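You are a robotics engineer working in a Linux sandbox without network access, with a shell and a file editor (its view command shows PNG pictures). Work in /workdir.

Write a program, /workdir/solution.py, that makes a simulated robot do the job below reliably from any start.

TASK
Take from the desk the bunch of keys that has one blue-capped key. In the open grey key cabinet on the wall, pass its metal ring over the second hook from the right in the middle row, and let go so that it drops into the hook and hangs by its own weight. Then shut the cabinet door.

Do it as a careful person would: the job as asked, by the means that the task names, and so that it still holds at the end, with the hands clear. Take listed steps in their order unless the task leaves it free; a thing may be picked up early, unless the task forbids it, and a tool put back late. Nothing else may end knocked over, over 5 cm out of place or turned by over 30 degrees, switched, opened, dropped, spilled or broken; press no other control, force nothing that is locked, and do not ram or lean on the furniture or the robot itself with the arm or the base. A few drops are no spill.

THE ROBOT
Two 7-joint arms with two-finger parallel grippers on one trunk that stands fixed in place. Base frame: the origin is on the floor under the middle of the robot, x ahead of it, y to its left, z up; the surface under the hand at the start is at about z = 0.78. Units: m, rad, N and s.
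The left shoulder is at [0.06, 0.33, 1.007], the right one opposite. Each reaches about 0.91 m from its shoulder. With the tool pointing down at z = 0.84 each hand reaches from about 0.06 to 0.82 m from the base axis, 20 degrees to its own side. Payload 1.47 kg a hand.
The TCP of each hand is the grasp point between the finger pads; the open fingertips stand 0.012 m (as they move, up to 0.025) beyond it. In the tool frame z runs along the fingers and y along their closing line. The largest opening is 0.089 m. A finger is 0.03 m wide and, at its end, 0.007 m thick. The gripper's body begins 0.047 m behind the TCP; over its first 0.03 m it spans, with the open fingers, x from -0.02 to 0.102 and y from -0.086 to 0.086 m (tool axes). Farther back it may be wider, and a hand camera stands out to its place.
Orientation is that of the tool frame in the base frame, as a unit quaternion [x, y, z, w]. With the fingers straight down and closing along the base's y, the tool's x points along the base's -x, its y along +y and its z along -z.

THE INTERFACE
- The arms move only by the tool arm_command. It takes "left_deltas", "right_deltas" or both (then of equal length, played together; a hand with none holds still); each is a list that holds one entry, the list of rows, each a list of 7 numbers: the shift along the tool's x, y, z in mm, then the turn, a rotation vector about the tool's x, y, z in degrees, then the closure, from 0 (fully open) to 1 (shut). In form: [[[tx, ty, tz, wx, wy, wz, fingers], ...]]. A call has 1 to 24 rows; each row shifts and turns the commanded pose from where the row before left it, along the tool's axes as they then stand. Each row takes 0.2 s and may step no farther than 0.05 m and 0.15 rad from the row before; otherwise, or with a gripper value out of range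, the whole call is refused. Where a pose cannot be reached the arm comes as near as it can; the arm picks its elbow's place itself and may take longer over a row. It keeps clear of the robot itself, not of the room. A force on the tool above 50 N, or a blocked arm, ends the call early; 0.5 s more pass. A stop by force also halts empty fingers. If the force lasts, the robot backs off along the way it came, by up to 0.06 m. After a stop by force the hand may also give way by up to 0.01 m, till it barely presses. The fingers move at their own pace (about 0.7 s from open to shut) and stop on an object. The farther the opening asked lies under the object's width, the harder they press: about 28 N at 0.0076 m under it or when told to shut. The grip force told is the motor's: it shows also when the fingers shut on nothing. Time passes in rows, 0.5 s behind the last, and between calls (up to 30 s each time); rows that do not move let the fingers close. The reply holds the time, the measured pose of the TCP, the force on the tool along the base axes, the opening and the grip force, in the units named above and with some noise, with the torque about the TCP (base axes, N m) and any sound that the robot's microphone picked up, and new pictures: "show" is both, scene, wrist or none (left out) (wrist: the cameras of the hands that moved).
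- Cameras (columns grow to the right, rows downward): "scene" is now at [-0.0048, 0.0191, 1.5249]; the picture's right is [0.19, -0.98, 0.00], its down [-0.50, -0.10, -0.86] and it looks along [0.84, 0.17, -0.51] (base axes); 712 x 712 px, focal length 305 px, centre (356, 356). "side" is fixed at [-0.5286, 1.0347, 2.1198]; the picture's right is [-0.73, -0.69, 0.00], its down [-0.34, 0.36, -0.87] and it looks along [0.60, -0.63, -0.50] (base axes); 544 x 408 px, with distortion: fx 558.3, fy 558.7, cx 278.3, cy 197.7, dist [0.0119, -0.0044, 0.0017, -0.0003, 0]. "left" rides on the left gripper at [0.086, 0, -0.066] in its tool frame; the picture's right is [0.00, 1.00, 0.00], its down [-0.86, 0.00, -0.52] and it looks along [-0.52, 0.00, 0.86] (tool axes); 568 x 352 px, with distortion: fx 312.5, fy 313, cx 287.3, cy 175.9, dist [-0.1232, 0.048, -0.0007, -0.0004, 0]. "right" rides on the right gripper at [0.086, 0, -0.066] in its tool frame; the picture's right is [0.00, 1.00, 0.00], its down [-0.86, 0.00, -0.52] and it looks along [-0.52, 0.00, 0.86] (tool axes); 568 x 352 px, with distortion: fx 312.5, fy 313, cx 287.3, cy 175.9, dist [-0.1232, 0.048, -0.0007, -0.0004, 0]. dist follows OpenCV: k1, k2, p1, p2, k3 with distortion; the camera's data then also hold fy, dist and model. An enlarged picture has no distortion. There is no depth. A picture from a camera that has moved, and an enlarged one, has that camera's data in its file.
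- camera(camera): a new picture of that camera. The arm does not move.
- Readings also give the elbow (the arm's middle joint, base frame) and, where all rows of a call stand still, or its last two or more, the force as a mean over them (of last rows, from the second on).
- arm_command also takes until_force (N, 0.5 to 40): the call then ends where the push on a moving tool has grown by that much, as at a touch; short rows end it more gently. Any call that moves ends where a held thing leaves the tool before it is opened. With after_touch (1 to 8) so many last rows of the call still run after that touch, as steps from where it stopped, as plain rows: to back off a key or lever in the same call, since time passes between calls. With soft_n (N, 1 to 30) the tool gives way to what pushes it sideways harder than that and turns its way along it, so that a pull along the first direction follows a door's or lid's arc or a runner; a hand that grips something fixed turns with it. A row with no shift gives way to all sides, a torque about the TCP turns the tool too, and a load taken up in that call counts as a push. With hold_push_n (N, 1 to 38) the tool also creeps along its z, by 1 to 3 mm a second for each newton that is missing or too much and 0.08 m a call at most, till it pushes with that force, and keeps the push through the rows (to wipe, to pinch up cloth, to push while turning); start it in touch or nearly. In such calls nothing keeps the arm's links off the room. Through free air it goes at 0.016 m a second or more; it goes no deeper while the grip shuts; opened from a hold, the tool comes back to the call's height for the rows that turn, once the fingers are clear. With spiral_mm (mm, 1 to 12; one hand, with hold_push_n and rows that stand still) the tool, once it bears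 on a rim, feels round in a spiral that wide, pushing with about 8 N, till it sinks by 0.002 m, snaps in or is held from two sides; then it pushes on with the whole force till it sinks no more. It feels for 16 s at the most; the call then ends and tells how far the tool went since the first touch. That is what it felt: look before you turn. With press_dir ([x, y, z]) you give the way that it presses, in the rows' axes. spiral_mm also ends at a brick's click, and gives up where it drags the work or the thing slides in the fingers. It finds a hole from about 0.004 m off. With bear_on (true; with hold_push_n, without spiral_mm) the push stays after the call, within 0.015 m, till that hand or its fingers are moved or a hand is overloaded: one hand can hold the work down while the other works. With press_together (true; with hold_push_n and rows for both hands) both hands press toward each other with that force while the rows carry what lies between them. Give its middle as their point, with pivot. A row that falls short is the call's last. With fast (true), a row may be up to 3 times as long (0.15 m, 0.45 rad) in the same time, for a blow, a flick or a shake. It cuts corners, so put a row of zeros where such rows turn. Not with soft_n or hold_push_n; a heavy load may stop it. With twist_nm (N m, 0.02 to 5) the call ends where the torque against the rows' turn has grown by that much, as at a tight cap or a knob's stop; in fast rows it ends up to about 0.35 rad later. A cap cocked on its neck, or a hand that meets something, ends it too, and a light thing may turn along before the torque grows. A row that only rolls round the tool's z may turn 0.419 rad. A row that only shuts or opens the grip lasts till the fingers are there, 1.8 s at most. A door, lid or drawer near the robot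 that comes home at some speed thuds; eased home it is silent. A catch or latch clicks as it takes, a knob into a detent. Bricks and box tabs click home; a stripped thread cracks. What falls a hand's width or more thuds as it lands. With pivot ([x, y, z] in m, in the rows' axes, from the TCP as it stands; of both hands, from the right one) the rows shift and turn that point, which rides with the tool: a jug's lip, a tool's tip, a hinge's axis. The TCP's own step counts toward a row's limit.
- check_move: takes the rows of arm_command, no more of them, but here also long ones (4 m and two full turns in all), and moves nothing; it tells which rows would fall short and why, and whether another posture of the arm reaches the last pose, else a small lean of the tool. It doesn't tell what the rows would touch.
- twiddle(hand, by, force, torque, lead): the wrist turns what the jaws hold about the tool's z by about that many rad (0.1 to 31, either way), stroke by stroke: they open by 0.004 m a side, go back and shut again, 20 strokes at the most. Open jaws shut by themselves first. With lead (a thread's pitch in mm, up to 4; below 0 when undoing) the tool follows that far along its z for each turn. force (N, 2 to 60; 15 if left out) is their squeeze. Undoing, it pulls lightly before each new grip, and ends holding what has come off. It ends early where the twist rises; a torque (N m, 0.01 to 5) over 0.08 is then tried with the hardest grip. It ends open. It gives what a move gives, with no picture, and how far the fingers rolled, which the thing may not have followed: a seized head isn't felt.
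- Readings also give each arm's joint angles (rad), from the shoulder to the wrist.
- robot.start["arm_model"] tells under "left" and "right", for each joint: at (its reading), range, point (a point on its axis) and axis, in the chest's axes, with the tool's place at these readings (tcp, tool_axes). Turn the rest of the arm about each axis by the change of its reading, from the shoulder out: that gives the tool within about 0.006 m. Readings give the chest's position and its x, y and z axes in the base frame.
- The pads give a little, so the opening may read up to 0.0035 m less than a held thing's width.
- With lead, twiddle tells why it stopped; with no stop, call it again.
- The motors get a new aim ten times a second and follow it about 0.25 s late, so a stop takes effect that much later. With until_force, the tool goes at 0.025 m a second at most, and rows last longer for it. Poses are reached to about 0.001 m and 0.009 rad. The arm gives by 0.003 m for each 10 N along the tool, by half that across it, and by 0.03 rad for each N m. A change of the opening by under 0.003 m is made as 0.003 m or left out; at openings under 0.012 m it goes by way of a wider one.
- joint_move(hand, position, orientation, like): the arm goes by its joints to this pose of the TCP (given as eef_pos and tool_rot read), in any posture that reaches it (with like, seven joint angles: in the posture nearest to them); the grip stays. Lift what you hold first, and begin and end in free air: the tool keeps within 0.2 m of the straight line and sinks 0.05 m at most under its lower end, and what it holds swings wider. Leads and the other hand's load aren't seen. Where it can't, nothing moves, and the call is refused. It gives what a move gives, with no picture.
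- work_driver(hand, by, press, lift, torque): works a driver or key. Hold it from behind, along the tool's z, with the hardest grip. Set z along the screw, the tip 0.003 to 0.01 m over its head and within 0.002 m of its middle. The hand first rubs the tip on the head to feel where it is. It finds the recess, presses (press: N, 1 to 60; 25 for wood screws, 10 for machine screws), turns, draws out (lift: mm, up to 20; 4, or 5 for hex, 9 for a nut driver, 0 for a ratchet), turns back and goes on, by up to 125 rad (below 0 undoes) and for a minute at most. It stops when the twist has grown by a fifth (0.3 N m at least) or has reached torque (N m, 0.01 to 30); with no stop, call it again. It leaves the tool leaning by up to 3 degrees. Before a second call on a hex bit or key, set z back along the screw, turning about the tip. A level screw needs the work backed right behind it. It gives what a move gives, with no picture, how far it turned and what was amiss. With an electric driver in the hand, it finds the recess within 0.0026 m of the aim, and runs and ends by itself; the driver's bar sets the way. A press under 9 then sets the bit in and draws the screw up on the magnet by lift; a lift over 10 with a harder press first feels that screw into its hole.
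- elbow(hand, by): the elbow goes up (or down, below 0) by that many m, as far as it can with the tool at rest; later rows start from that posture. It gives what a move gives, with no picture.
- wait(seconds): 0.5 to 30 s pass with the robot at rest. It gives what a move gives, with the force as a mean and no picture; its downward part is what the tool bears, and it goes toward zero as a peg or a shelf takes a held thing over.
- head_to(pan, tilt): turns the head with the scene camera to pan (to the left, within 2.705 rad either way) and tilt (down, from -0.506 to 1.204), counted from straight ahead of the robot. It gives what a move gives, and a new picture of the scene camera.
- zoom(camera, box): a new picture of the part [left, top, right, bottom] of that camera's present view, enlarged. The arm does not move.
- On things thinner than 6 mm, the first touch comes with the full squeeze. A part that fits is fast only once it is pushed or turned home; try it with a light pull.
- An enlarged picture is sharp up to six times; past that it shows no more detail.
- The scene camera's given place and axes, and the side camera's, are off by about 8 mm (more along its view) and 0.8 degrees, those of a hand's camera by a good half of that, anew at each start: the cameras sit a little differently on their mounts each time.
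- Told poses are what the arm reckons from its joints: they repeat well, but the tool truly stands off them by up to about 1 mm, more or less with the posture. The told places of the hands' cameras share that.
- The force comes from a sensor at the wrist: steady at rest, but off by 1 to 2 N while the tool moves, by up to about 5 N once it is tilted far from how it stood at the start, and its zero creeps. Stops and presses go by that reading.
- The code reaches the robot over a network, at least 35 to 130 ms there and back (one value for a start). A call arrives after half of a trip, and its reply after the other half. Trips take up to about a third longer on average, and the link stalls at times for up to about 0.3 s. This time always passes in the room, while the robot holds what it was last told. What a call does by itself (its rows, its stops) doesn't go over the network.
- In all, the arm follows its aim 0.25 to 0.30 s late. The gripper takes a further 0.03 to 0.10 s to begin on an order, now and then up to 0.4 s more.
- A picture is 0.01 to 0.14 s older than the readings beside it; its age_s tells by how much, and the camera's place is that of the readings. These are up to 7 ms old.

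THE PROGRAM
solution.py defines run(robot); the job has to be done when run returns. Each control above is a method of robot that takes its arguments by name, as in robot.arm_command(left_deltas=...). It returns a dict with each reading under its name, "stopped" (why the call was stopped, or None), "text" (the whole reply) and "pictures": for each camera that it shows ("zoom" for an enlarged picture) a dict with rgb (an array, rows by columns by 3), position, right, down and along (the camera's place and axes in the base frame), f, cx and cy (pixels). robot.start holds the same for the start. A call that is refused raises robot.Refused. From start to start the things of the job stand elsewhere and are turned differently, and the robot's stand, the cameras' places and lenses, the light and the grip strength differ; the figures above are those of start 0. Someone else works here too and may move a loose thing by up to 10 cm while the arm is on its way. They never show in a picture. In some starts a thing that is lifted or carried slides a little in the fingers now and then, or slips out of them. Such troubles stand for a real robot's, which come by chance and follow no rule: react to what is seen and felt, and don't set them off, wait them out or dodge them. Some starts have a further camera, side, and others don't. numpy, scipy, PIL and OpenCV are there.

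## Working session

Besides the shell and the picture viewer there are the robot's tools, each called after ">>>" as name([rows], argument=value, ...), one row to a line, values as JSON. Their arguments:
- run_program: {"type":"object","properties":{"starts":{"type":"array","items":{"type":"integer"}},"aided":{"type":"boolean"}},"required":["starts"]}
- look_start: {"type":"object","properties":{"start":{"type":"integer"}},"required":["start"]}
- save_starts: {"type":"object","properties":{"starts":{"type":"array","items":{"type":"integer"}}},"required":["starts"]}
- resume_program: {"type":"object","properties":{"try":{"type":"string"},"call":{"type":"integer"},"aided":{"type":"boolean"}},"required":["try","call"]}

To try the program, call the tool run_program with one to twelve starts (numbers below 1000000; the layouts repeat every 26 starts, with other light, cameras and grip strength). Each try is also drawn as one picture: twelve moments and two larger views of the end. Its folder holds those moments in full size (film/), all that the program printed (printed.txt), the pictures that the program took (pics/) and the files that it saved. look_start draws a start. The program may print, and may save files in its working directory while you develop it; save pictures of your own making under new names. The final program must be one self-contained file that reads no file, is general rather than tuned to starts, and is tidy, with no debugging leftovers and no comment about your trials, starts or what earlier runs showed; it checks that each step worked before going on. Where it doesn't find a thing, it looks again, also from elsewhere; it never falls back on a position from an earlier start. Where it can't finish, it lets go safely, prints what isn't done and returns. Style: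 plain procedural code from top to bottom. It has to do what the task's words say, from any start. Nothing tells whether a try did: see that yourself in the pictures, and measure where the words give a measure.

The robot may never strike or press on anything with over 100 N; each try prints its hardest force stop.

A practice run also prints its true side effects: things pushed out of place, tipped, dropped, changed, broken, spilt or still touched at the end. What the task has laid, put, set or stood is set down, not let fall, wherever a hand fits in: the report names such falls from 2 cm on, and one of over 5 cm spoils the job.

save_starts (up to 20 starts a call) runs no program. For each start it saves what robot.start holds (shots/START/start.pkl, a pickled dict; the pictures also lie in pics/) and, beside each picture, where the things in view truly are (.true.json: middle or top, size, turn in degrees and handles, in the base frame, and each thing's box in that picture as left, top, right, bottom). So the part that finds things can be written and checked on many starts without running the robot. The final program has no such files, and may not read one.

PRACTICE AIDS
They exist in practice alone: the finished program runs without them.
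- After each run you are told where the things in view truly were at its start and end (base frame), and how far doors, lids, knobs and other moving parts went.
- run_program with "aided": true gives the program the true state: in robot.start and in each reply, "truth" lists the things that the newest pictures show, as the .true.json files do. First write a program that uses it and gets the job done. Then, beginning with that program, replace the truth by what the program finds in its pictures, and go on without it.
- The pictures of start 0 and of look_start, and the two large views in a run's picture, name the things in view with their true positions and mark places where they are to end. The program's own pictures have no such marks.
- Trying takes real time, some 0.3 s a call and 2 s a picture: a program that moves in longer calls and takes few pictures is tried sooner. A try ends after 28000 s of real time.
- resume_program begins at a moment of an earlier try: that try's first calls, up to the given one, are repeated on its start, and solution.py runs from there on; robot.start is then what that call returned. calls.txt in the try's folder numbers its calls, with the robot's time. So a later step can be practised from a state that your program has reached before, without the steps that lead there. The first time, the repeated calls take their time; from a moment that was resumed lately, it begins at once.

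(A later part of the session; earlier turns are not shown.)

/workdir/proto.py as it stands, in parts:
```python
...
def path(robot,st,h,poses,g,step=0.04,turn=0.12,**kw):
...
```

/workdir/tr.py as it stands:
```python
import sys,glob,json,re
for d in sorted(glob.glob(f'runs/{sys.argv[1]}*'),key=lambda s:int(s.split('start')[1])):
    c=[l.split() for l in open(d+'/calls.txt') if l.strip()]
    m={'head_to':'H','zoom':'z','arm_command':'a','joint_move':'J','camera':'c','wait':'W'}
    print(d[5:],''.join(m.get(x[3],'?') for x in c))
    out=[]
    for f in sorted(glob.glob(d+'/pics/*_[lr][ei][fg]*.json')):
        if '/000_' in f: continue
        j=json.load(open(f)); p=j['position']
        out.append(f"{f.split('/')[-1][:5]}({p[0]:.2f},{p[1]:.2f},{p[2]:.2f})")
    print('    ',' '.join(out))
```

View /workdir/v/m.jpg

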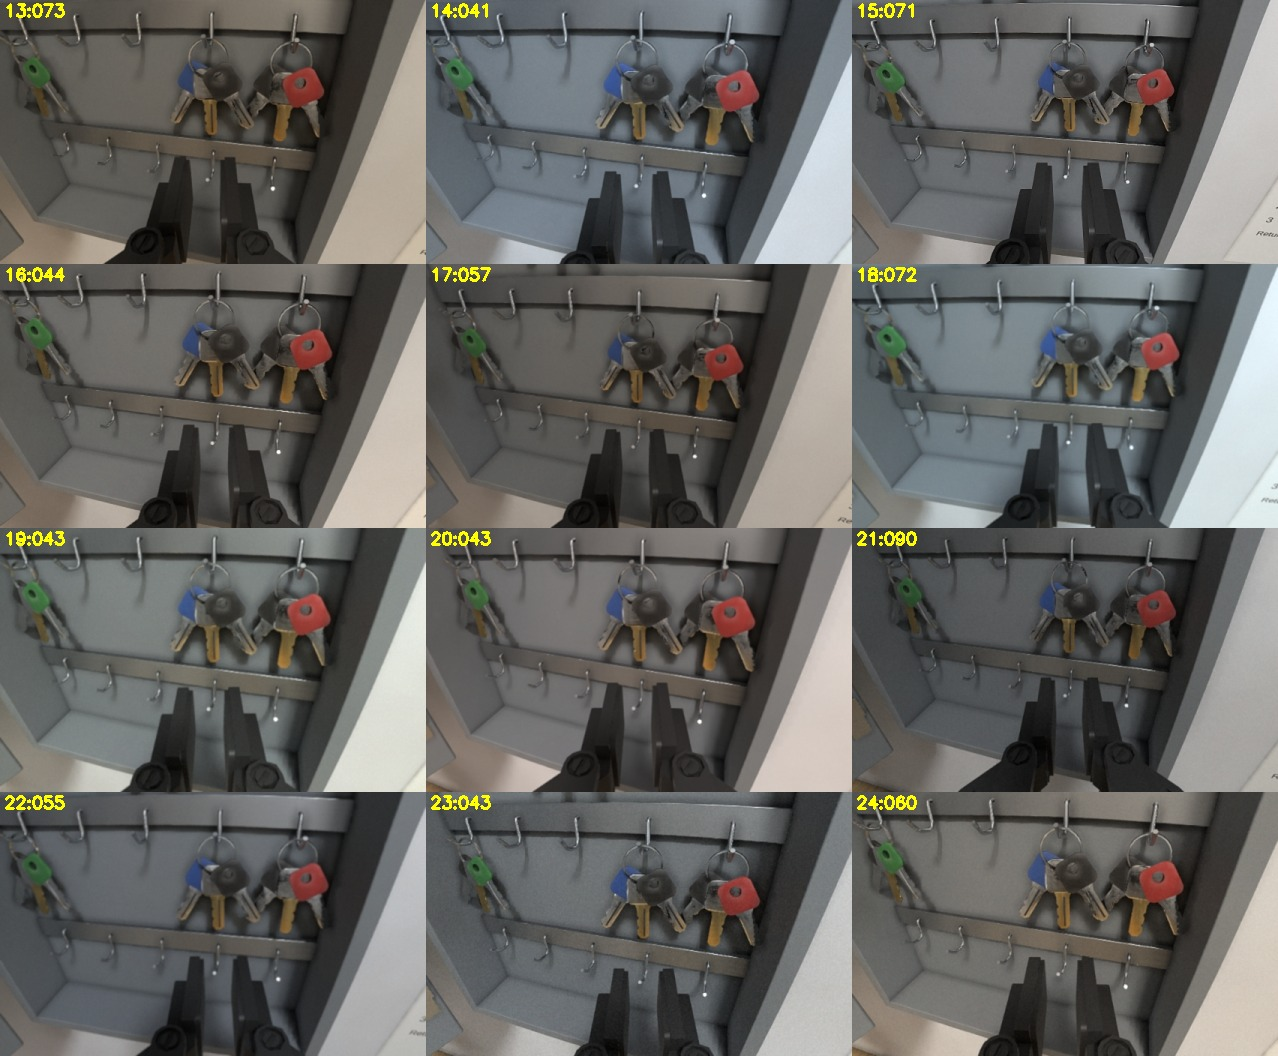

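View /workdir/runs/027_start15/film.png

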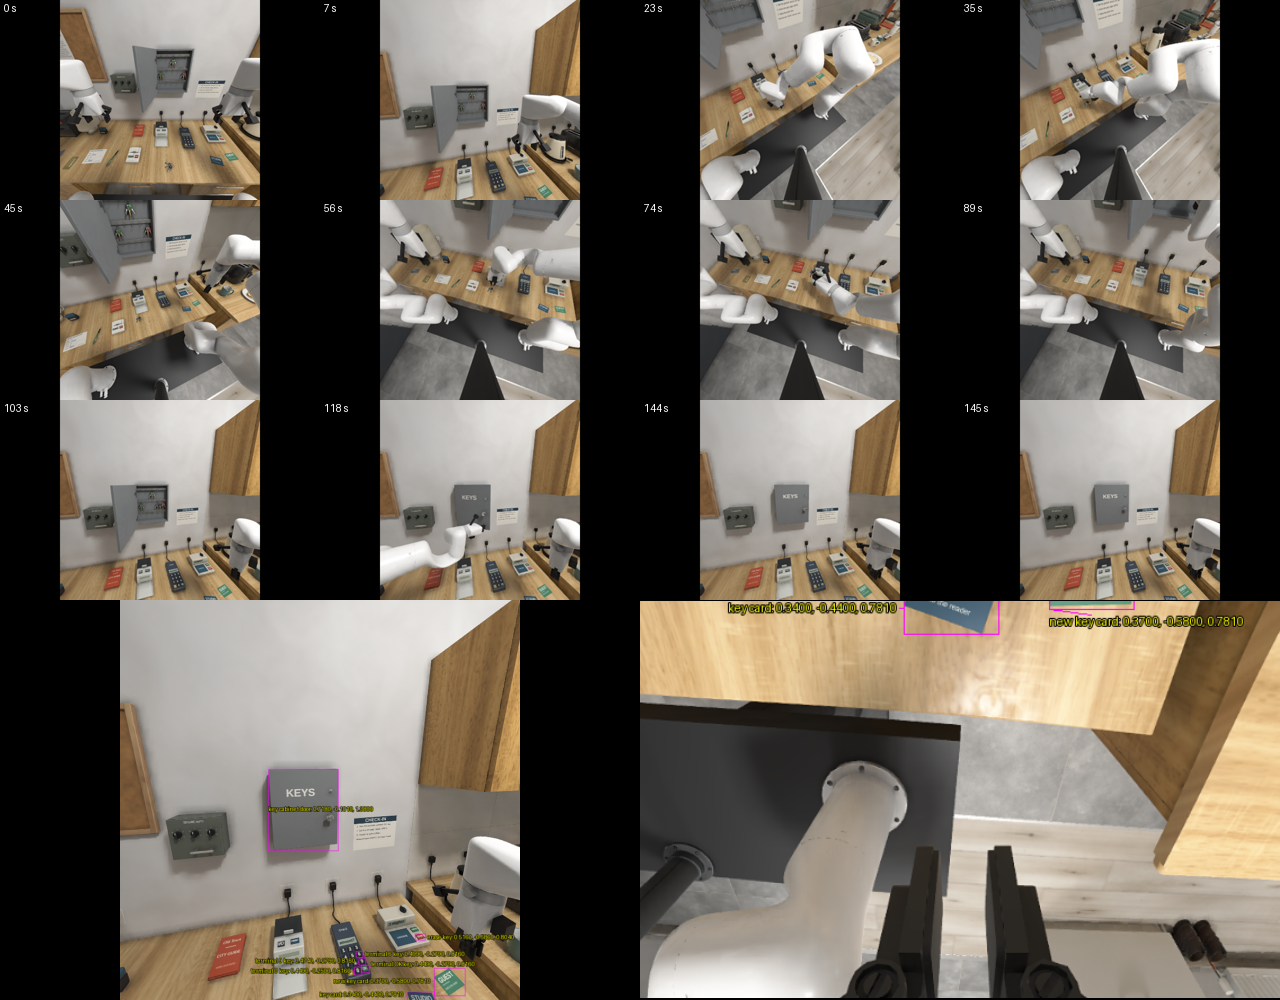

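>>> run_program(starts=[25,39,40,41,42,43,44,45,46,47,48,50])

```text
start 25: the program ran to its end; ended at 132 s after 71 calls; force stops 0; side effects: none; picture: runs/028_start25/film.png
truly, at the start (base frame, m): bunch of keys middle [0.301, 0.068, 0.783], turned 50.0 degrees; middle fourth key hook top [0.816, -0.003, 1.388], turned -90.0 degrees; key cabinet door middle [0.613, 0.23, 1.38], turned to 105.0 degrees (shut 0.0, open 105.0); alarm test key middle [0.405, 0.352, 0.806], slid to -0.0 (shut 0.0, open 0.002); alarm battery flap middle [0.457, 0.38, 0.805], turned to -0.0 degrees (shut 0.0, open 110.0)
truly, at the end (base frame, m): bunch of keys middle [0.818, -0.003, 1.357], turned 149.0 degrees; middle fourth key hook top [0.816, -0.003, 1.388], turned -90.0 degrees; key cabinet door middle [0.768, 0.049, 1.38], turned to -0.0 degrees (shut 0.0, open 105.0); alarm test key middle [0.405, 0.352, 0.806], slid to -0.0 (shut 0.0, open 0.002); mug middle [0.378, -0.724, 0.896], turned -130.0 degrees; carbon monoxide alarm middle [0.425, 0.38, 0.792], turned -90.0 degrees; new key card middle [0.42, -0.43, 0.781], turned -82.0 degrees; pen middle [0.41, 0.55, 0.785], turned -20.0 degrees; alarm battery flap middle [0.457, 0.38, 0.805], turned to -0.0 degrees (shut 0.0, open 110.0); alkaline battery middle [0.449, 0.378, 0.791], turned -90.0 degrees; key card middle [0.39, -0.29, 0.781], turned -104.0 degrees; erase key middle [0.566, -0.436, 0.804], slid to -0.0 (shut 0.0, open 0.002); kettle lid middle [0.601, -0.735, 1.065], turned to -0.0 degrees (shut 0.0, open 82.0)
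truly, parts that move: key cabinet door turns from 0 (shut) to 105 (open) degrees: 105 at the start, -0 to 105 on the way, -0 at the end; alarm test key slides from 0 (shut) to 2 (open) mm: -0 at the start, -0 to -0 on the way, -0 at the end; alarm battery flap turns from 0 (shut) to 110 (open) degrees: -0 at the start, -0 to -0 on the way, -0 at the end; terminal 0 key slides from 0 (shut) to 2 (open) mm: -0 at the start, -0 to -0 on the way, -0 at the end; terminal OK key slides from 0 (shut) to 2 (open) mm: -0 at the start, -0 to -0 on the way, -0 at the end; terminal C key slides from 0 (shut) to 2 (open) mm: -0 at the start, -0 to -0 on the way, -0 at the end; terminal 8 key slides from 0 (shut) to 2 (open) mm: -0 at the start, -0 to -0 on the way, -0 at the end; terminal 9 key slides from 0 (shut) to 2 (open) mm: -0 at the start, -0 to -0 on the way, -0 at the end
Done: the keys hang on their hook and the cabinet door is shut.

start 39: the program ran to its end; ended at 111 s after 59 calls; force stops 0; side effects: none; picture: runs/028_start39/film.png
truly, at the start (base frame, m): bunch of keys middle [0.468, -0.023, 0.783], turned 118.0 degrees; middle fourth key hook top [0.816, -0.053, 1.388], turned -90.0 degrees; key cabinet door middle [0.613, 0.18, 1.38], turned to 105.0 degrees (shut 0.0, open 105.0); alarm test key middle [0.405, 0.302, 0.806], slid to -0.0 (shut 0.0, open 0.002); alarm battery flap middle [0.457, 0.33, 0.805], turned to -0.0 degrees (shut 0.0, open 110.0); right code wheel middle [0.763, 0.39, 1.308], turned to 0.0 degrees (shut 0.0, open 300.0); carbon monoxide alarm middle [0.425, 0.33, 0.792], turned -90.0 degrees
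truly, at the end (base frame, m): bunch of keys middle [0.813, -0.054, 1.358], turned 177.0 degrees; middle fourth key hook top [0.816, -0.053, 1.388], turned -90.0 degrees; key cabinet door middle [0.768, -0.001, 1.38], turned to -0.0 degrees (shut 0.0, open 105.0); pen middle [0.41, 0.5, 0.785], turned -20.0 degrees; new key card middle [0.42, -0.48, 0.781], turned -82.0 degrees; key card middle [0.39, -0.34, 0.781], turned -104.0 degrees; alarm test key middle [0.405, 0.302, 0.806], slid to -0.0 (shut 0.0, open 0.002); carbon monoxide alarm middle [0.425, 0.33, 0.792], turned -90.0 degrees; alarm battery flap middle [0.457, 0.33, 0.805], turned to -0.0 degrees (shut 0.0, open 110.0); mug middle [0.378, -0.774, 0.896], turned -130.0 degrees; alkaline battery middle [0.449, 0.328, 0.791], turned -90.0 degrees; guest registration card middle [0.42, 0.66, 0.78], turned -86.0 degrees; erase key middle [0.566, -0.486, 0.804], slid to -0.0 (shut 0.0, open 0.002)
truly, parts that move: key cabinet door turns from 0 (shut) to 105 (open) degrees: 105 at the start, -0 to 105 on the way, -0 at the end; alarm test key slides from 0 (shut) to 2 (open) mm: -0 at the start, -0 to -0 on the way, -0 at the end; alarm battery flap turns from 0 (shut) to 110 (open) degrees: -0 at the start, -0 to -0 on the way, -0 at the end; right code wheel turns from 0 (shut) to 300 (open) degrees: 0 at the start, 0 to 0 on the way, 0 at the end; terminal C key slides from 0 (shut) to 2 (open) mm: -0 at the start, -0 to -0 on the way, -0 at the end; terminal 0 key slides from 0 (shut) to 2 (open) mm: -0 at the start, -0 to -0 on the way, -0 at the end; terminal OK key slides from 0 (shut) to 2 (open) mm: -0 at the start, -0 to -0 on the way, -0 at the end; terminal 7 key slides from 0 (shut) to 2 (open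) mm: -0 at the start, -0 to -0 on the way, -0 at the end
Done: the keys hang on their hook and the cabinet door is shut.

start 40: the program ran to its end; ended at 103 s after 57 calls; force stops 0; side effects: none; picture: runs/028_start40/film.png
truly, at the start (base frame, m): bunch of keys middle [0.385, 0.119, 0.783], turned -84.0 degrees; middle fourth key hook top [0.816, -0.003, 1.388], turned -90.0 degrees; key cabinet door middle [0.613, 0.23, 1.38], turned to 105.0 degrees (shut 0.0, open 105.0); alarm test key middle [0.405, 0.352, 0.806], slid to -0.0 (shut 0.0, open 0.002); alarm battery flap middle [0.457, 0.38, 0.805], turned to -0.0 degrees (shut 0.0, open 110.0)
truly, at the end (base frame, m): bunch of keys middle [0.815, -0.003, 1.358], turned 148.0 degrees; middle fourth key hook top [0.816, -0.003, 1.388], turned -90.0 degrees; key cabinet door middle [0.768, 0.049, 1.38], turned to -0.0 degrees (shut 0.0, open 105.0); alarm test key middle [0.405, 0.352, 0.806], slid to -0.0 (shut 0.0, open 0.002); mug middle [0.378, -0.724, 0.896], turned -130.0 degrees; carbon monoxide alarm middle [0.425, 0.38, 0.792], turned -90.0 degrees; pen middle [0.41, 0.55, 0.785], turned -20.0 degrees; alarm battery flap middle [0.457, 0.38, 0.805], turned to -0.0 degrees (shut 0.0, open 110.0); alkaline battery middle [0.449, 0.378, 0.791], turned -90.0 degrees; erase key middle [0.566, -0.436, 0.804], slid to -0.0 (shut 0.0, open 0.002); kettle lid middle [0.601, -0.735, 1.065], turned to -0.0 degrees (shut 0.0, open 82.0)
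truly, parts that move: key cabinet door turns from 0 (shut) to 105 (open) degrees: 105 at the start, -0 to 105 on the way, -0 at the end; alarm test key slides from 0 (shut) to 2 (open) mm: -0 at the start, -0 to -0 on the way, -0 at the end; alarm battery flap turns from 0 (shut) to 110 (open) degrees: -0 at the start, -0 to -0 on the way, -0 at the end; terminal 0 key slides from 0 (shut) to 2 (open) mm: -0 at the start, -0 to -0 on the way, -0 at the end; terminal C key slides from 0 (shut) to 2 (open) mm: -0 at the start, -0 to -0 on the way, -0 at the end; terminal OK key slides from 0 (shut) to 2 (open) mm: -0 at the start, -0 to -0 on the way, -0 at the end; terminal 8 key slides from 0 (shut) to 2 (open) mm: -0 at the start, -0 to -0 on the way, -0 at the end; terminal 7 key slides from 0 (shut) to 2 (open) mm: -0 at the start, -0 to -0 on the way, -0 at the end
Done: the keys hang on their hook and the cabinet door is shut.

start 41: the program ran to its end; ended at 112 s after 57 calls; force stops 0; side effects: none; picture: runs/028_start41/film.png
truly, at the start (base frame, m): bunch of keys middle [0.3, -0.059, 0.783], turned 103.0 degrees; middle fourth key hook top [0.766, -0.153, 1.388], turned -90.0 degrees; key cabinet door middle [0.563, 0.08, 1.38], turned to 105.0 degrees (shut 0.0, open 105.0); middle code wheel middle [0.713, 0.35, 1.308], turned to 0.0 degrees (shut 0.0, open 300.0); right code wheel middle [0.713, 0.29, 1.308], turned to 0.0 degrees (shut 0.0, open 300.0); key safe door middle [0.723, 0.349, 1.283], turned to 0.0 degrees (shut 0.0, open 110.0); left code wheel middle [0.713, 0.41, 1.308], turned to 0.0 degrees (shut 0.0, open 300.0); terminal OK key middle [0.449, -0.279, 0.816], slid to -0.0 (shut 0.0, open 0.002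); terminal 0 key middle [0.449, -0.25, 0.816], slid to -0.0 (shut 0.0, open 0.002); terminal 9 key middle [0.474, -0.279, 0.816], slid to -0.0 (shut 0.0, open 0.002); alarm battery flap middle [0.407, 0.23, 0.805], turned to -0.0 degrees (shut 0.0, open 110.0); alarm test key middle [0.355, 0.202, 0.806], slid to -0.0 (shut 0.0, open 0.002); terminal C key middle [0.449, -0.221, 0.816], slid to -0.0 (shut 0.0, open 0.002); terminal 8 key middle [0.474, -0.25, 0.816], slid to -0.0 (shut 0.0, open 0.002)
truly, at the end (base frame, m): bunch of keys middle [0.766, -0.153, 1.357], turned 150.0 degrees; middle fourth key hook top [0.766, -0.153, 1.388], turned -90.0 degrees; key cabinet door middle [0.718, -0.101, 1.38], turned to -0.0 degrees (shut 0.0, open 105.0); key card middle [0.34, -0.44, 0.781], turned -104.0 degrees; pen middle [0.36, 0.4, 0.785], turned -20.0 degrees; guest registration card middle [0.37, 0.56, 0.78], turned -86.0 degrees; new key card middle [0.37, -0.58, 0.781], turned -82.0 degrees; terminal OK key middle [0.449, -0.279, 0.816], slid to -0.0 (shut 0.0, open 0.002); terminal 9 key middle [0.474, -0.279, 0.816], slid to -0.0 (shut 0.0, open 0.002); terminal 0 key middle [0.449, -0.25, 0.816], slid to -0.0 (shut 0.0, open 0.002); carbon monoxide alarm middle [0.375, 0.23, 0.792], turned -90.0 degrees; alarm battery flap middle [0.407, 0.23, 0.805], turned to -0.0 degrees (shut 0.0, open 110.0); alarm test key middle [0.355, 0.202, 0.806], slid to -0.0 (shut 0.0, open 0.002); erase key middle [0.516, -0.586, 0.804], slid to -0.0 (shut 0.0, open 0.002); terminal 6 key middle [0.499, -0.279, 0.816], slid to -0.0 (shut 0.0, open 0.002); alkaline battery middle [0.399, 0.228, 0.791], turned -90.0 degrees
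truly, parts that move: key cabinet door turns from 0 (shut) to 105 (open) degrees: 105 at the start, -0 to 105 on the way, -0 at the end; middle code wheel turns from 0 (shut) to 300 (open) degrees: 0 at the start, 0 to 0 on the way, 0 at the end; right code wheel turns from 0 (shut) to 300 (open) degrees: 0 at the start, 0 to 0 on the way, 0 at the end; key safe door turns from 0 (shut) to 110 (open) degrees: 0 at the start, 0 to 0 on the way, 0 at the end; left code wheel turns from 0 (shut) to 300 (open) degrees: 0 at the start, 0 to 0 on the way, 0 at the end; terminal OK key slides from 0 (shut) to 2 (open) mm: -0 at the start, -0 to -0 on the way, -0 at the end; terminal 0 key slides from 0 (shut) to 2 (open) mm: -0 at the start, -0 to -0 on the way, -0 at the end; terminal 9 key slides from 0 (shut) to 2 (open) mm: -0 at the start, -0 to -0 on the way, -0 at the end
Done: the keys hang on their hook and the cabinet door is shut.

start 42: the program ran to its end; ended at 107 s after 59 calls; force stops 0; side effects: none; picture: runs/028_start42/film.png
truly, at the start (base frame, m): bunch of keys middle [0.44, -0.268, 0.783], turned -73.0 degrees; middle fourth key hook top [0.766, -0.053, 1.388], turned -90.0 degrees; key cabinet door middle [0.563, 0.18, 1.38], turned to 105.0 degrees (shut 0.0, open 105.0); right code wheel middle [0.713, 0.39, 1.308], turned to 0.0 degrees (shut 0.0, open 300.0); middle code wheel middle [0.713, 0.45, 1.308], turned to 0.0 degrees (shut 0.0, open 300.0); key safe door middle [0.723, 0.449, 1.283], turned to 0.0 degrees (shut 0.0, open 110.0); alarm test key middle [0.355, 0.302, 0.806], slid to -0.0 (shut 0.0, open 0.002); alarm battery flap middle [0.407, 0.33, 0.805], turned to -0.0 degrees (shut 0.0, open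 110.0); left code wheel middle [0.713, 0.51, 1.308], turned to 0.0 degrees (shut 0.0, open 300.0); carbon monoxide alarm middle [0.375, 0.33, 0.792], turned -90.0 degrees; alkaline battery middle [0.399, 0.328, 0.791], turned -90.0 degrees; key card middle [0.34, -0.34, 0.781], turned -104.0 degrees
truly, at the end (base frame, m): bunch of keys middle [0.768, -0.052, 1.357], turned 128.0 degrees; middle fourth key hook top [0.766, -0.053, 1.388], turned -90.0 degrees; key cabinet door middle [0.718, -0.001, 1.38], turned to -0.0 degrees (shut 0.0, open 105.0); pen middle [0.36, 0.5, 0.785], turned -20.0 degrees; new key card middle [0.37, -0.48, 0.781], turned -82.0 degrees; alarm test key middle [0.355, 0.302, 0.806], slid to -0.0 (shut 0.0, open 0.002); carbon monoxide alarm middle [0.375, 0.33, 0.792], turned -90.0 degrees; key card middle [0.34, -0.34, 0.781], turned -104.0 degrees; alarm battery flap middle [0.407, 0.33, 0.805], turned to -0.0 degrees (shut 0.0, open 110.0); alkaline battery middle [0.399, 0.328, 0.791], turned -90.0 degrees; mug middle [0.328, -0.774, 0.896], turned -130.0 degrees; erase key middle [0.516, -0.486, 0.804], slid to -0.0 (shut 0.0, open 0.002); guest registration card middle [0.37, 0.66, 0.78], turned -86.0 degrees; write key middle [0.55, -0.486, 0.804], slid to -0.0 (shut 0.0, open 0.002); kettle lid middle [0.551, -0.785, 1.065], turned to -0.0 degrees (shut 0.0, open 82.0); nights dial middle [0.615, -0.47, 0.857], turned to 0.0 degrees (shut 0.0, open 200.0)
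truly, parts that move: key cabinet door turns from 0 (shut) to 105 (open) degrees: 105 at the start, -0 to 105 on the way, -0 at the end; right code wheel turns from 0 (shut) to 300 (open) degrees: 0 at the start, 0 to 0 on the way, 0 at the end; middle code wheel turns from 0 (shut) to 300 (open) degrees: 0 at the start, 0 to 0 on the way, 0 at the end; key safe door turns from 0 (shut) to 110 (open) degrees: 0 at the start, 0 to 0 on the way, 0 at the end; alarm test key slides from 0 (shut) to 2 (open) mm: -0 at the start, -0 to -0 on the way, -0 at the end; alarm battery flap turns from 0 (shut) to 110 (open) degrees: -0 at the start, -0 to -0 on the way, -0 at the end; left code wheel turns from 0 (shut) to 300 (open) degrees: 0 at the start, 0 to 0 on the way, 0 at the end; terminal C key slides from 0 (shut) to 2 (open) mm: -0 at the start, -0 to -0 on the way, -0 at the end
Done: the keys hang on their hook and the cabinet door is shut.

start 43: the program ran to its end; ended at 111 s after 59 calls; force stops 0; side effects: none; picture: runs/028_start43/film.png
truly, at the start (base frame, m): bunch of keys middle [0.351, -0.083, 0.783], turned 69.0 degrees; middle fourth key hook top [0.816, -0.003, 1.388], turned -90.0 degrees; key cabinet door middle [0.613, 0.23, 1.38], turned to 105.0 degrees (shut 0.0, open 105.0); alarm test key middle [0.405, 0.352, 0.806], slid to -0.0 (shut 0.0, open 0.002); alarm battery flap middle [0.457, 0.38, 0.805], turned to -0.0 degrees (shut 0.0, open 110.0)
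truly, at the end (base frame, m): bunch of keys middle [0.814, -0.003, 1.358], turned 112.0 degrees; middle fourth key hook top [0.816, -0.003, 1.388], turned -90.0 degrees; key cabinet door middle [0.768, 0.049, 1.38], turned to -0.0 degrees (shut 0.0, open 105.0); alarm test key middle [0.405, 0.352, 0.806], slid to -0.0 (shut 0.0, open 0.002); mug middle [0.378, -0.724, 0.896], turned -130.0 degrees; carbon monoxide alarm middle [0.425, 0.38, 0.792], turned -90.0 degrees; pen middle [0.41, 0.55, 0.785], turned -20.0 degrees; new key card middle [0.42, -0.43, 0.781], turned -82.0 degrees; alarm battery flap middle [0.457, 0.38, 0.805], turned to -0.0 degrees (shut 0.0, open 110.0); alkaline battery middle [0.449, 0.378, 0.791], turned -90.0 degrees; key card middle [0.39, -0.29, 0.781], turned -104.0 degrees; kettle lid middle [0.601, -0.735, 1.065], turned to -0.0 degrees (shut 0.0, open 82.0); erase key middle [0.566, -0.436, 0.804], slid to -0.0 (shut 0.0, open 0.002)
truly, parts that move: key cabinet door turns from 0 (shut) to 105 (open) degrees: 105 at the start, -0 to 105 on the way, -0 at the end; alarm test key slides from 0 (shut) to 2 (open) mm: -0 at the start, -0 to -0 on the way, -0 at the end; alarm battery flap turns from 0 (shut) to 110 (open) degrees: -0 at the start, -0 to -0 on the way, -0 at the end; terminal 0 key slides from 0 (shut) to 2 (open) mm: -0 at the start, -0 to -0 on the way, -0 at the end; terminal C key slides from 0 (shut) to 2 (open) mm: -0 at the start, -0 to -0 on the way, -0 at the end; terminal OK key slides from 0 (shut) to 2 (open) mm: -0 at the start, -0 to -0 on the way, -0 at the end; terminal 8 key slides from 0 (shut) to 2 (open) mm: -0 at the start, -0 to -0 on the way, -0 at the end; terminal 7 key slides from 0 (shut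) to 2 (open) mm: -0 at the start, -0 to -0 on the way, -0 at the end
Done: the keys hang on their hook and the cabinet door is shut.

start 44: the program ran to its end; ended at 105 s after 59 calls; force stops 0; side effects: none; picture: runs/028_start44/film.png
truly, at the start (base frame, m): bunch of keys middle [0.263, -0.076, 0.783], turned -112.0 degrees; middle fourth key hook top [0.766, -0.153, 1.388], turned -90.0 degrees; key cabinet door middle [0.563, 0.08, 1.38], turned to 105.0 degrees (shut 0.0, open 105.0); middle code wheel middle [0.713, 0.35, 1.308], turned to 0.0 degrees (shut 0.0, open 300.0); right code wheel middle [0.713, 0.29, 1.308], turned to 0.0 degrees (shut 0.0, open 300.0); key safe door middle [0.723, 0.349, 1.283], turned to 0.0 degrees (shut 0.0, open 110.0); left code wheel middle [0.713, 0.41, 1.308], turned to 0.0 degrees (shut 0.0, open 300.0); terminal OK key middle [0.449, -0.279, 0.816], slid to -0.0 (shut 0.0, open 0.002); terminal 0 key middle [0.449, -0.25, 0.816], slid to -0.0 (shut 0.0, open 0.002); terminal 9 key middle [0.474, -0.279, 0.816], slid to -0.0 (shut 0.0, open 0.002); alarm battery flap middle [0.407, 0.23, 0.805], turned to -0.0 degrees (shut 0.0, open 110.0); alarm test key middle [0.355, 0.202, 0.806], slid to -0.0 (shut 0.0, open 0.002); terminal C key middle [0.449, -0.221, 0.816], slid to -0.0 (shut 0.0, open 0.002); terminal 8 key middle [0.474, -0.25, 0.816], slid to -0.0 (shut 0.0, open 0.002)
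truly, at the end (base frame, m): bunch of keys middle [0.763, -0.153, 1.358], turned 149.0 degrees; middle fourth key hook top [0.766, -0.153, 1.388], turned -90.0 degrees; key cabinet door middle [0.718, -0.101, 1.38], turned to -0.0 degrees (shut 0.0, open 105.0); key card middle [0.34, -0.44, 0.781], turned -104.0 degrees; pen middle [0.36, 0.4, 0.785], turned -20.0 degrees; guest registration card middle [0.37, 0.56, 0.78], turned -86.0 degrees; new key card middle [0.37, -0.58, 0.781], turned -82.0 degrees; terminal OK key middle [0.449, -0.279, 0.816], slid to -0.0 (shut 0.0, open 0.002); terminal 9 key middle [0.474, -0.279, 0.816], slid to -0.0 (shut 0.0, open 0.002); terminal 0 key middle [0.449, -0.25, 0.816], slid to -0.0 (shut 0.0, open 0.002); carbon monoxide alarm middle [0.375, 0.23, 0.792], turned -90.0 degrees; alarm battery flap middle [0.407, 0.23, 0.805], turned to -0.0 degrees (shut 0.0, open 110.0); alarm test key middle [0.355, 0.202, 0.806], slid to -0.0 (shut 0.0, open 0.002); erase key middle [0.516, -0.586, 0.804], slid to -0.0 (shut 0.0, open 0.002); terminal 8 key middle [0.474, -0.25, 0.816], slid to -0.0 (shut 0.0, open 0.002); terminal 6 key middle [0.499, -0.279, 0.816], slid to -0.0 (shut 0.0, open 0.002)
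truly, parts that move: key cabinet door turns from 0 (shut) to 105 (open) degrees: 105 at the start, -0 to 105 on the way, -0 at the end; middle code wheel turns from 0 (shut) to 300 (open) degrees: 0 at the start, 0 to 0 on the way, 0 at the end; right code wheel turns from 0 (shut) to 300 (open) degrees: 0 at the start, 0 to 0 on the way, 0 at the end; key safe door turns from 0 (shut) to 110 (open) degrees: 0 at the start, 0 to 0 on the way, 0 at the end; left code wheel turns from 0 (shut) to 300 (open) degrees: 0 at the start, 0 to 0 on the way, 0 at the end; terminal OK key slides from 0 (shut) to 2 (open) mm: -0 at the start, -0 to -0 on the way, -0 at the end; terminal 0 key slides from 0 (shut) to 2 (open) mm: -0 at the start, -0 to -0 on the way, -0 at the end; terminal 9 key slides from 0 (shut) to 2 (open) mm: -0 at the start, -0 to -0 on the way, -0 at the end
Done: the keys hang on their hook and the cabinet door is shut.

start 45: the program ran to its end; ended at 104 s after 59 calls; force stops 0; side effects: none; picture: runs/028_start45/film.png
truly, at the start (base frame, m): bunch of keys middle [0.368, -0.076, 0.783], turned -45.0 degrees; middle fourth key hook top [0.766, -0.003, 1.388], turned -90.0 degrees; key cabinet door middle [0.563, 0.23, 1.38], turned to 105.0 degrees (shut 0.0, open 105.0); right code wheel middle [0.713, 0.44, 1.308], turned to 0.0 degrees (shut 0.0, open 300.0); alarm test key middle [0.355, 0.352, 0.806], slid to -0.0 (shut 0.0, open 0.002); middle code wheel middle [0.713, 0.5, 1.308], turned to 0.0 degrees (shut 0.0, open 300.0); key safe door middle [0.723, 0.499, 1.283], turned to 0.0 degrees (shut 0.0, open 110.0); alarm battery flap middle [0.407, 0.38, 0.805], turned to -0.0 degrees (shut 0.0, open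 110.0); carbon monoxide alarm middle [0.375, 0.38, 0.792], turned -90.0 degrees; alkaline battery middle [0.399, 0.378, 0.791], turned -90.0 degrees
truly, at the end (base frame, m): bunch of keys middle [0.763, -0.003, 1.358], turned 140.0 degrees; middle fourth key hook top [0.766, -0.003, 1.388], turned -90.0 degrees; key cabinet door middle [0.718, 0.049, 1.38], turned to -0.0 degrees (shut 0.0, open 105.0); alarm test key middle [0.355, 0.352, 0.806], slid to -0.0 (shut 0.0, open 0.002); mug middle [0.328, -0.724, 0.896], turned -130.0 degrees; carbon monoxide alarm middle [0.375, 0.38, 0.792], turned -90.0 degrees; alarm battery flap middle [0.407, 0.38, 0.805], turned to -0.0 degrees (shut 0.0, open 110.0); new key card middle [0.37, -0.43, 0.781], turned -82.0 degrees; pen middle [0.36, 0.55, 0.785], turned -20.0 degrees; alkaline battery middle [0.399, 0.378, 0.791], turned -90.0 degrees; key card middle [0.34, -0.29, 0.781], turned -104.0 degrees; kettle lid middle [0.551, -0.735, 1.065], turned to -0.0 degrees (shut 0.0, open 82.0); erase key middle [0.516, -0.436, 0.804], slid to -0.0 (shut 0.0, open 0.002); write key middle [0.55, -0.436, 0.804], slid to -0.0 (shut 0.0, open 0.002); guest registration card middle [0.37, 0.71, 0.78], turned -86.0 degrees; nights dial middle [0.615, -0.42, 0.857], turned to 0.0 degrees (shut 0.0, open 200.0)
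truly, parts that move: key cabinet door turns from 0 (shut) to 105 (open) degrees: 105 at the start, -0 to 105 on the way, -0 at the end; right code wheel turns from 0 (shut) to 300 (open) degrees: 0 at the start, 0 to 0 on the way, 0 at the end; alarm test key slides from 0 (shut) to 2 (open) mm: -0 at the start, -0 to -0 on the way, -0 at the end; middle code wheel turns from 0 (shut) to 300 (open) degrees: 0 at the start, 0 to 0 on the way, 0 at the end; key safe door turns from 0 (shut) to 110 (open) degrees: 0 at the start, 0 to 0 on the way, 0 at the end; alarm battery flap turns from 0 (shut) to 110 (open) degrees: -0 at the start, -0 to -0 on the way, -0 at the end; terminal 0 key slides from 0 (shut) to 2 (open) mm: -0 at the start, -0 to -0 on the way, -0 at the end; terminal C key slides from 0 (shut) to 2 (open) mm: -0 at the start, -0 to -0 on the way, -0 at the end
Done: the keys hang on their hook and the cabinet door is shut.

start 46: the program ran to its end; ended at 107 s after 59 calls; force stops 0; side effects: none; picture: runs/028_start46/film.png
truly, at the start (base frame, m): bunch of keys middle [0.359, 0.015, 0.783], turned -9.0 degrees; middle fourth key hook top [0.816, 0.047, 1.388], turned -90.0 degrees; key cabinet door middle [0.613, 0.28, 1.38], turned to 105.0 degrees (shut 0.0, open 105.0); alarm test key middle [0.405, 0.402, 0.806], slid to -0.0 (shut 0.0, open 0.002)
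truly, at the end (base frame, m): bunch of keys middle [0.815, 0.047, 1.358], turned 176.0 degrees; middle fourth key hook top [0.816, 0.047, 1.388], turned -90.0 degrees; key cabinet door middle [0.768, 0.099, 1.38], turned to -0.0 degrees (shut 0.0, open 105.0); mug middle [0.378, -0.674, 0.896], turned -130.0 degrees; alarm test key middle [0.405, 0.402, 0.806], slid to -0.0 (shut 0.0, open 0.002); carbon monoxide alarm middle [0.425, 0.43, 0.792], turned -90.0 degrees; alarm battery flap middle [0.457, 0.43, 0.805], turned to -0.0 degrees (shut 0.0, open 110.0); alkaline battery middle [0.449, 0.428, 0.791], turned -90.0 degrees; pen middle [0.41, 0.6, 0.785], turned -20.0 degrees; kettle lid middle [0.601, -0.685, 1.065], turned to -0.0 degrees (shut 0.0, open 82.0); key card middle [0.39, -0.24, 0.781], turned -104.0 degrees; erase key middle [0.566, -0.386, 0.804], slid to -0.0 (shut 0.0, open 0.002)
truly, parts that move: key cabinet door turns from 0 (shut) to 105 (open) degrees: 105 at the start, -0 to 105 on the way, -0 at the end; alarm test key slides from 0 (shut) to 2 (open) mm: -0 at the start, -0 to -0 on the way, -0 at the end; alarm battery flap turns from 0 (shut) to 110 (open) degrees: -0 at the start, -0 to -0 on the way, -0 at the end; terminal OK key slides from 0 (shut) to 2 (open) mm: -0 at the start, -0 to -0 on the way, -0 at the end; terminal 0 key slides from 0 (shut) to 2 (open) mm: -0 at the start, -0 to -0 on the way, -0 at the end; terminal C key slides from 0 (shut) to 2 (open) mm: -0 at the start, -0 to -0 on the way, -0 at the end; terminal 9 key slides from 0 (shut) to 2 (open) mm: -0 at the start, -0 to -0 on the way, -0 at the end; terminal 8 key slides from 0 (shut) to 2 (open) mm: -0 at the start, -0 to -0 on the way, -0 at the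 end
Done: the keys hang on their hook and the cabinet door is shut.

start 47: the program ran to its end; ended at 122 s after 66 calls; force stops 0; side effects: none; picture: runs/028_start47/film.png
truly, at the start (base frame, m): bunch of keys middle [0.394, 0.195, 0.783], turned 172.0 degrees; middle fourth key hook top [0.766, -0.003, 1.388], turned -90.0 degrees; key cabinet door middle [0.563, 0.23, 1.38], turned to 105.0 degrees (shut 0.0, open 105.0); right code wheel middle [0.713, 0.44, 1.308], turned to 0.0 degrees (shut 0.0, open 300.0); alarm test key middle [0.355, 0.352, 0.806], slid to -0.0 (shut 0.0, open 0.002); middle code wheel middle [0.713, 0.5, 1.308], turned to 0.0 degrees (shut 0.0, open 300.0); key safe door middle [0.723, 0.499, 1.283], turned to 0.0 degrees (shut 0.0, open 110.0); alarm battery flap middle [0.407, 0.38, 0.805], turned to -0.0 degrees (shut 0.0, open 110.0); carbon monoxide alarm middle [0.375, 0.38, 0.792], turned -90.0 degrees; alkaline battery middle [0.399, 0.378, 0.791], turned -90.0 degrees
truly, at the end (base frame, m): bunch of keys middle [0.764, -0.003, 1.358], turned 149.0 degrees; middle fourth key hook top [0.766, -0.003, 1.388], turned -90.0 degrees; key cabinet door middle [0.718, 0.049, 1.38], turned to -0.0 degrees (shut 0.0, open 105.0); alarm test key middle [0.355, 0.352, 0.806], slid to -0.0 (shut 0.0, open 0.002); mug middle [0.328, -0.724, 0.896], turned -130.0 degrees; carbon monoxide alarm middle [0.375, 0.38, 0.792], turned -90.0 degrees; alarm battery flap middle [0.407, 0.38, 0.805], turned to -0.0 degrees (shut 0.0, open 110.0); new key card middle [0.37, -0.43, 0.781], turned -82.0 degrees; pen middle [0.36, 0.55, 0.785], turned -20.0 degrees; alkaline battery middle [0.399, 0.378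, 0.791], turned -90.0 degrees; key card middle [0.34, -0.29, 0.781], turned -104.0 degrees; kettle lid middle [0.551, -0.735, 1.065], turned to -0.0 degrees (shut 0.0, open 82.0); erase key middle [0.516, -0.436, 0.804], slid to -0.0 (shut 0.0, open 0.002); write key middle [0.55, -0.436, 0.804], slid to -0.0 (shut 0.0, open 0.002); guest registration card middle [0.37, 0.71, 0.78], turned -86.0 degrees; nights dial middle [0.615, -0.42, 0.857], turned to 0.0 degrees (shut 0.0, open 200.0)
truly, parts that move: key cabinet door turns from 0 (shut) to 105 (open) degrees: 105 at the start, -0 to 105 on the way, -0 at the end; right code wheel turns from 0 (shut) to 300 (open) degrees: 0 at the start, 0 to 0 on the way, 0 at the end; alarm test key slides from 0 (shut) to 2 (open) mm: -0 at the start, -0 to -0 on the way, -0 at the end; middle code wheel turns from 0 (shut) to 300 (open) degrees: 0 at the start, 0 to 0 on the way, 0 at the end; key safe door turns from 0 (shut) to 110 (open) degrees: 0 at the start, 0 to 0 on the way, 0 at the end; alarm battery flap turns from 0 (shut) to 110 (open) degrees: -0 at the start, -0 to -0 on the way, -0 at the end; terminal 0 key slides from 0 (shut) to 2 (open) mm: -0 at the start, -0 to -0 on the way, -0 at the end; terminal C key slides from 0 (shut) to 2 (open) mm: -0 at the start, -0 to -0 on the way, -0 at the end
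Done: the keys hang on their hook and the cabinet door is shut.

start 48: the program ran to its end; ended at 103 s after 59 calls; force stops 0; side effects: none; picture: runs/028_start48/film.png
truly, at the start (base frame, m): bunch of keys middle [0.316, -0.25, 0.783], turned 159.0 degrees; middle fourth key hook top [0.766, -0.153, 1.388], turned -90.0 degrees; key cabinet door middle [0.563, 0.08, 1.38], turned to 105.0 degrees (shut 0.0, open 105.0); middle code wheel middle [0.713, 0.35, 1.308], turned to 0.0 degrees (shut 0.0, open 300.0); right code wheel middle [0.713, 0.29, 1.308], turned to 0.0 degrees (shut 0.0, open 300.0); key safe door middle [0.723, 0.349, 1.283], turned to 0.0 degrees (shut 0.0, open 110.0); left code wheel middle [0.713, 0.41, 1.308], turned to 0.0 degrees (shut 0.0, open 300.0); terminal OK key middle [0.449, -0.279, 0.816], slid to -0.0 (shut 0.0, open 0.002); terminal 0 key middle [0.449, -0.25, 0.816], slid to -0.0 (shut 0.0, open 0.002); terminal 9 key middle [0.474, -0.279, 0.816], slid to -0.0 (shut 0.0, open 0.002); alarm battery flap middle [0.407, 0.23, 0.805], turned to -0.0 degrees (shut 0.0, open 110.0); alarm test key middle [0.355, 0.202, 0.806], slid to -0.0 (shut 0.0, open 0.002); terminal C key middle [0.449, -0.221, 0.816], slid to -0.0 (shut 0.0, open 0.002); terminal 8 key middle [0.474, -0.25, 0.816], slid to -0.0 (shut 0.0, open 0.002)
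truly, at the end (base frame, m): bunch of keys middle [0.767, -0.153, 1.357], turned 151.0 degrees; middle fourth key hook top [0.766, -0.153, 1.388], turned -90.0 degrees; key cabinet door middle [0.718, -0.101, 1.38], turned to -0.0 degrees (shut 0.0, open 105.0); key card middle [0.34, -0.44, 0.781], turned -104.0 degrees; pen middle [0.36, 0.4, 0.785], turned -20.0 degrees; guest registration card middle [0.37, 0.56, 0.78], turned -86.0 degrees; new key card middle [0.37, -0.58, 0.781], turned -82.0 degrees; terminal OK key middle [0.449, -0.279, 0.816], slid to -0.0 (shut 0.0, open 0.002); terminal 9 key middle [0.474, -0.279, 0.816], slid to -0.0 (shut 0.0, open 0.002); terminal 0 key middle [0.449, -0.25, 0.816], slid to -0.0 (shut 0.0, open 0.002); carbon monoxide alarm middle [0.375, 0.23, 0.792], turned -90.0 degrees; alarm battery flap middle [0.407, 0.23, 0.805], turned to -0.0 degrees (shut 0.0, open 110.0); alarm test key middle [0.355, 0.202, 0.806], slid to -0.0 (shut 0.0, open 0.002); erase key middle [0.516, -0.586, 0.804], slid to -0.0 (shut 0.0, open 0.002); terminal 6 key middle [0.499, -0.279, 0.816], slid to -0.0 (shut 0.0, open 0.002); terminal 8 key middle [0.474, -0.25, 0.816], slid to -0.0 (shut 0.0, open 0.002)
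truly, parts that move: key cabinet door turns from 0 (shut) to 105 (open) degrees: 105 at the start, -0 to 105 on the way, -0 at the end; middle code wheel turns from 0 (shut) to 300 (open) degrees: 0 at the start, 0 to 0 on the way, 0 at the end; right code wheel turns from 0 (shut) to 300 (open) degrees: 0 at the start, 0 to 0 on the way, 0 at the end; key safe door turns from 0 (shut) to 110 (open) degrees: 0 at the start, 0 to 0 on the way, 0 at the end; left code wheel turns from 0 (shut) to 300 (open) degrees: 0 at the start, 0 to 0 on the way, 0 at the end; terminal OK key slides from 0 (shut) to 2 (open) mm: -0 at the start, -0 to -0 on the way, -0 at the end; terminal 0 key slides from 0 (shut) to 2 (open) mm: -0 at the start, -0 to -0 on the way, -0 at the end; terminal 9 key slides from 0 (shut) to 2 (open) mm: -0 at the start, -0 to -0 on the way, -0 at the end
Done: the keys hang on their hook and the cabinet door is shut.

start 50: the program ran to its end; ended at 113 s after 59 calls; force stops 0; side effects: none; picture: runs/028_start50/film.png
truly, at the start (base frame, m): bunch of keys middle [0.345, 0.1, 0.783], turned 106.0 degrees; middle fourth key hook top [0.816, 0.047, 1.388], turned -90.0 degrees; key cabinet door middle [0.613, 0.28, 1.38], turned to 105.0 degrees (shut 0.0, open 105.0); alarm test key middle [0.405, 0.402, 0.806], slid to -0.0 (shut 0.0, open 0.002)
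truly, at the end (base frame, m): bunch of keys middle [0.815, 0.047, 1.358], turned 124.0 degrees; middle fourth key hook top [0.816, 0.047, 1.388], turned -90.0 degrees; key cabinet door middle [0.768, 0.099, 1.38], turned to -0.0 degrees (shut 0.0, open 105.0); mug middle [0.378, -0.674, 0.896], turned -130.0 degrees; alarm test key middle [0.405, 0.402, 0.806], slid to -0.0 (shut 0.0, open 0.002); carbon monoxide alarm middle [0.425, 0.43, 0.792], turned -90.0 degrees; alarm battery flap middle [0.457, 0.43, 0.805], turned to -0.0 degrees (shut 0.0, open 110.0); alkaline battery middle [0.449, 0.428, 0.791], turned -90.0 degrees; pen middle [0.41, 0.6, 0.785], turned -20.0 degrees; kettle lid middle [0.601, -0.685, 1.065], turned to -0.0 degrees (shut 0.0, open 82.0); erase key middle [0.566, -0.386, 0.804], slid to -0.0 (shut 0.0, open 0.002)
truly, parts that move: key cabinet door turns from 0 (shut) to 105 (open) degrees: 105 at the start, -0 to 105 on the way, -0 at the end; alarm test key slides from 0 (shut) to 2 (open) mm: -0 at the start, -0 to -0 on the way, -0 at the end; alarm battery flap turns from 0 (shut) to 110 (open) degrees: -0 at the start, -0 to -0 on the way, -0 at the end; terminal OK key slides from 0 (shut) to 2 (open) mm: -0 at the start, -0 to -0 on the way, -0 at the end; terminal 0 key slides from 0 (shut) to 2 (open) mm: -0 at the start, -0 to -0 on the way, -0 at the end; terminal C key slides from 0 (shut) to 2 (open) mm: -0 at the start, -0 to -0 on the way, -0 at the end; terminal 9 key slides from 0 (shut) to 2 (open) mm: -0 at the start, -0 to -0 on the way, -0 at the end; terminal 8 key slides from 0 (shut) to 2 (open) mm: -0 at the start, -0 to -0 on the way, -0 at the end
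Done: the keys hang on their hook and the cabinet door is shut.
```

```bash
cd /workdir && python3 tr.py 028 | grep start && python3 - <<'E'
import cv2,numpy as np,glob,os
rows=[]
for s in [25,39,40,41,42,43,44,45,46,47,48,50]:
    fs=[f for f in sorted(glob.glob(f'runs/028_start{s}/pics/*.png')) if f.endswith(('right.png','left.png'))]
    im=cv2.imread(fs[-1]); im=cv2.resize(im,(426,264),interpolation=cv2.INTER_AREA); cv2.putText(im,f'{s}:{os.path.basename(fs[-1])[:3]}',(4,16),0,0.55,(0,255,255),2); rows.append(im)
fs=[f for f in sorted(glob.glob('runs/028_start25/pics/*_right.png')) if '/000_' not in f][:3]
for f in fs:
    im=cv2.resize(cv2.imread(f),(426,264),interpolation=cv2.INTER_AREA); cv2.putText(im,'25:'+os.path.basename(f)[:3],(4,16),0,0.55,(0,255,255),2); rows.append(im)
cv2.imwrite('v/m.jpg',np.vstack([np.hstack(rows[i:i+3]) for i in range(0,15,3)]),[cv2.IMWRITE_JPEG_QUALITY,92])
E
cmp main.py solution.py && cmp solution.py runs/028_start50/solution.py && echo same
```

```text
028_start25 HzaHzHzaJcaacaacaaaaJcaacaacaaaJJJcacacacaaaaWcaJaHzaJaaaaaHzaJaaaaaHz
028_start39 HzaHzHzaJcaacaacaaaJJJcacacacaaaaWcaJaHzaJaaaaaHzaJaaaaaHz
028_start40 HzaHzHzaJcaacaacaaaJJcacacacaaaaWcaJaHzaJaaaaaHzaJaaaaaHz
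028_start41 HzaHzHzaJcaacaacaaaJJcacacacaaaaWcaJaHzaJaaaaaHzaJaaaaaHz
028_start42 HzaHzHzaJcaacaacaaaJJJcacacacaaaaWcaJaHzaJaaaaaHzaJaaaaaHz
028_start43 HzaHzHzaJcaacaacaaaJJJcacacacaaaaWcaJaHzaJaaaaaHzaJaaaaaHz
028_start44 HzaHzHzaJcaacaacaaaJJJcacacacaaaaWcaJaHzaJaaaaaHzaJaaaaaHz
028_start45 HzaHzHzaJcaacaacaaaJJJcacacacaaaaWcaJaHzaJaaaaaHzaJaaaaaHz
028_start46 HzaHzHzaJcaacaacaaaJJJcacacacaaaaWcaJaHzaJaaaaaHzaJaaaaaHz
028_start47 HzaHzHzHzHzaJcaacaacaaaJJJJcacacacaaaaWcaJaHzaJaaaaaHzaJaaaaaHz
028_start48 HzaHzHzaJcaacaacaaaJJcacacacaaaaWcaJaHzaJaaaaaHzaJJaaaaaHz
028_start50 HzaHzHzaJcaacaacaaaJJJcacacacaaaaWcaJaHzaJaaaaaHzaJaaaaaHz
same
```

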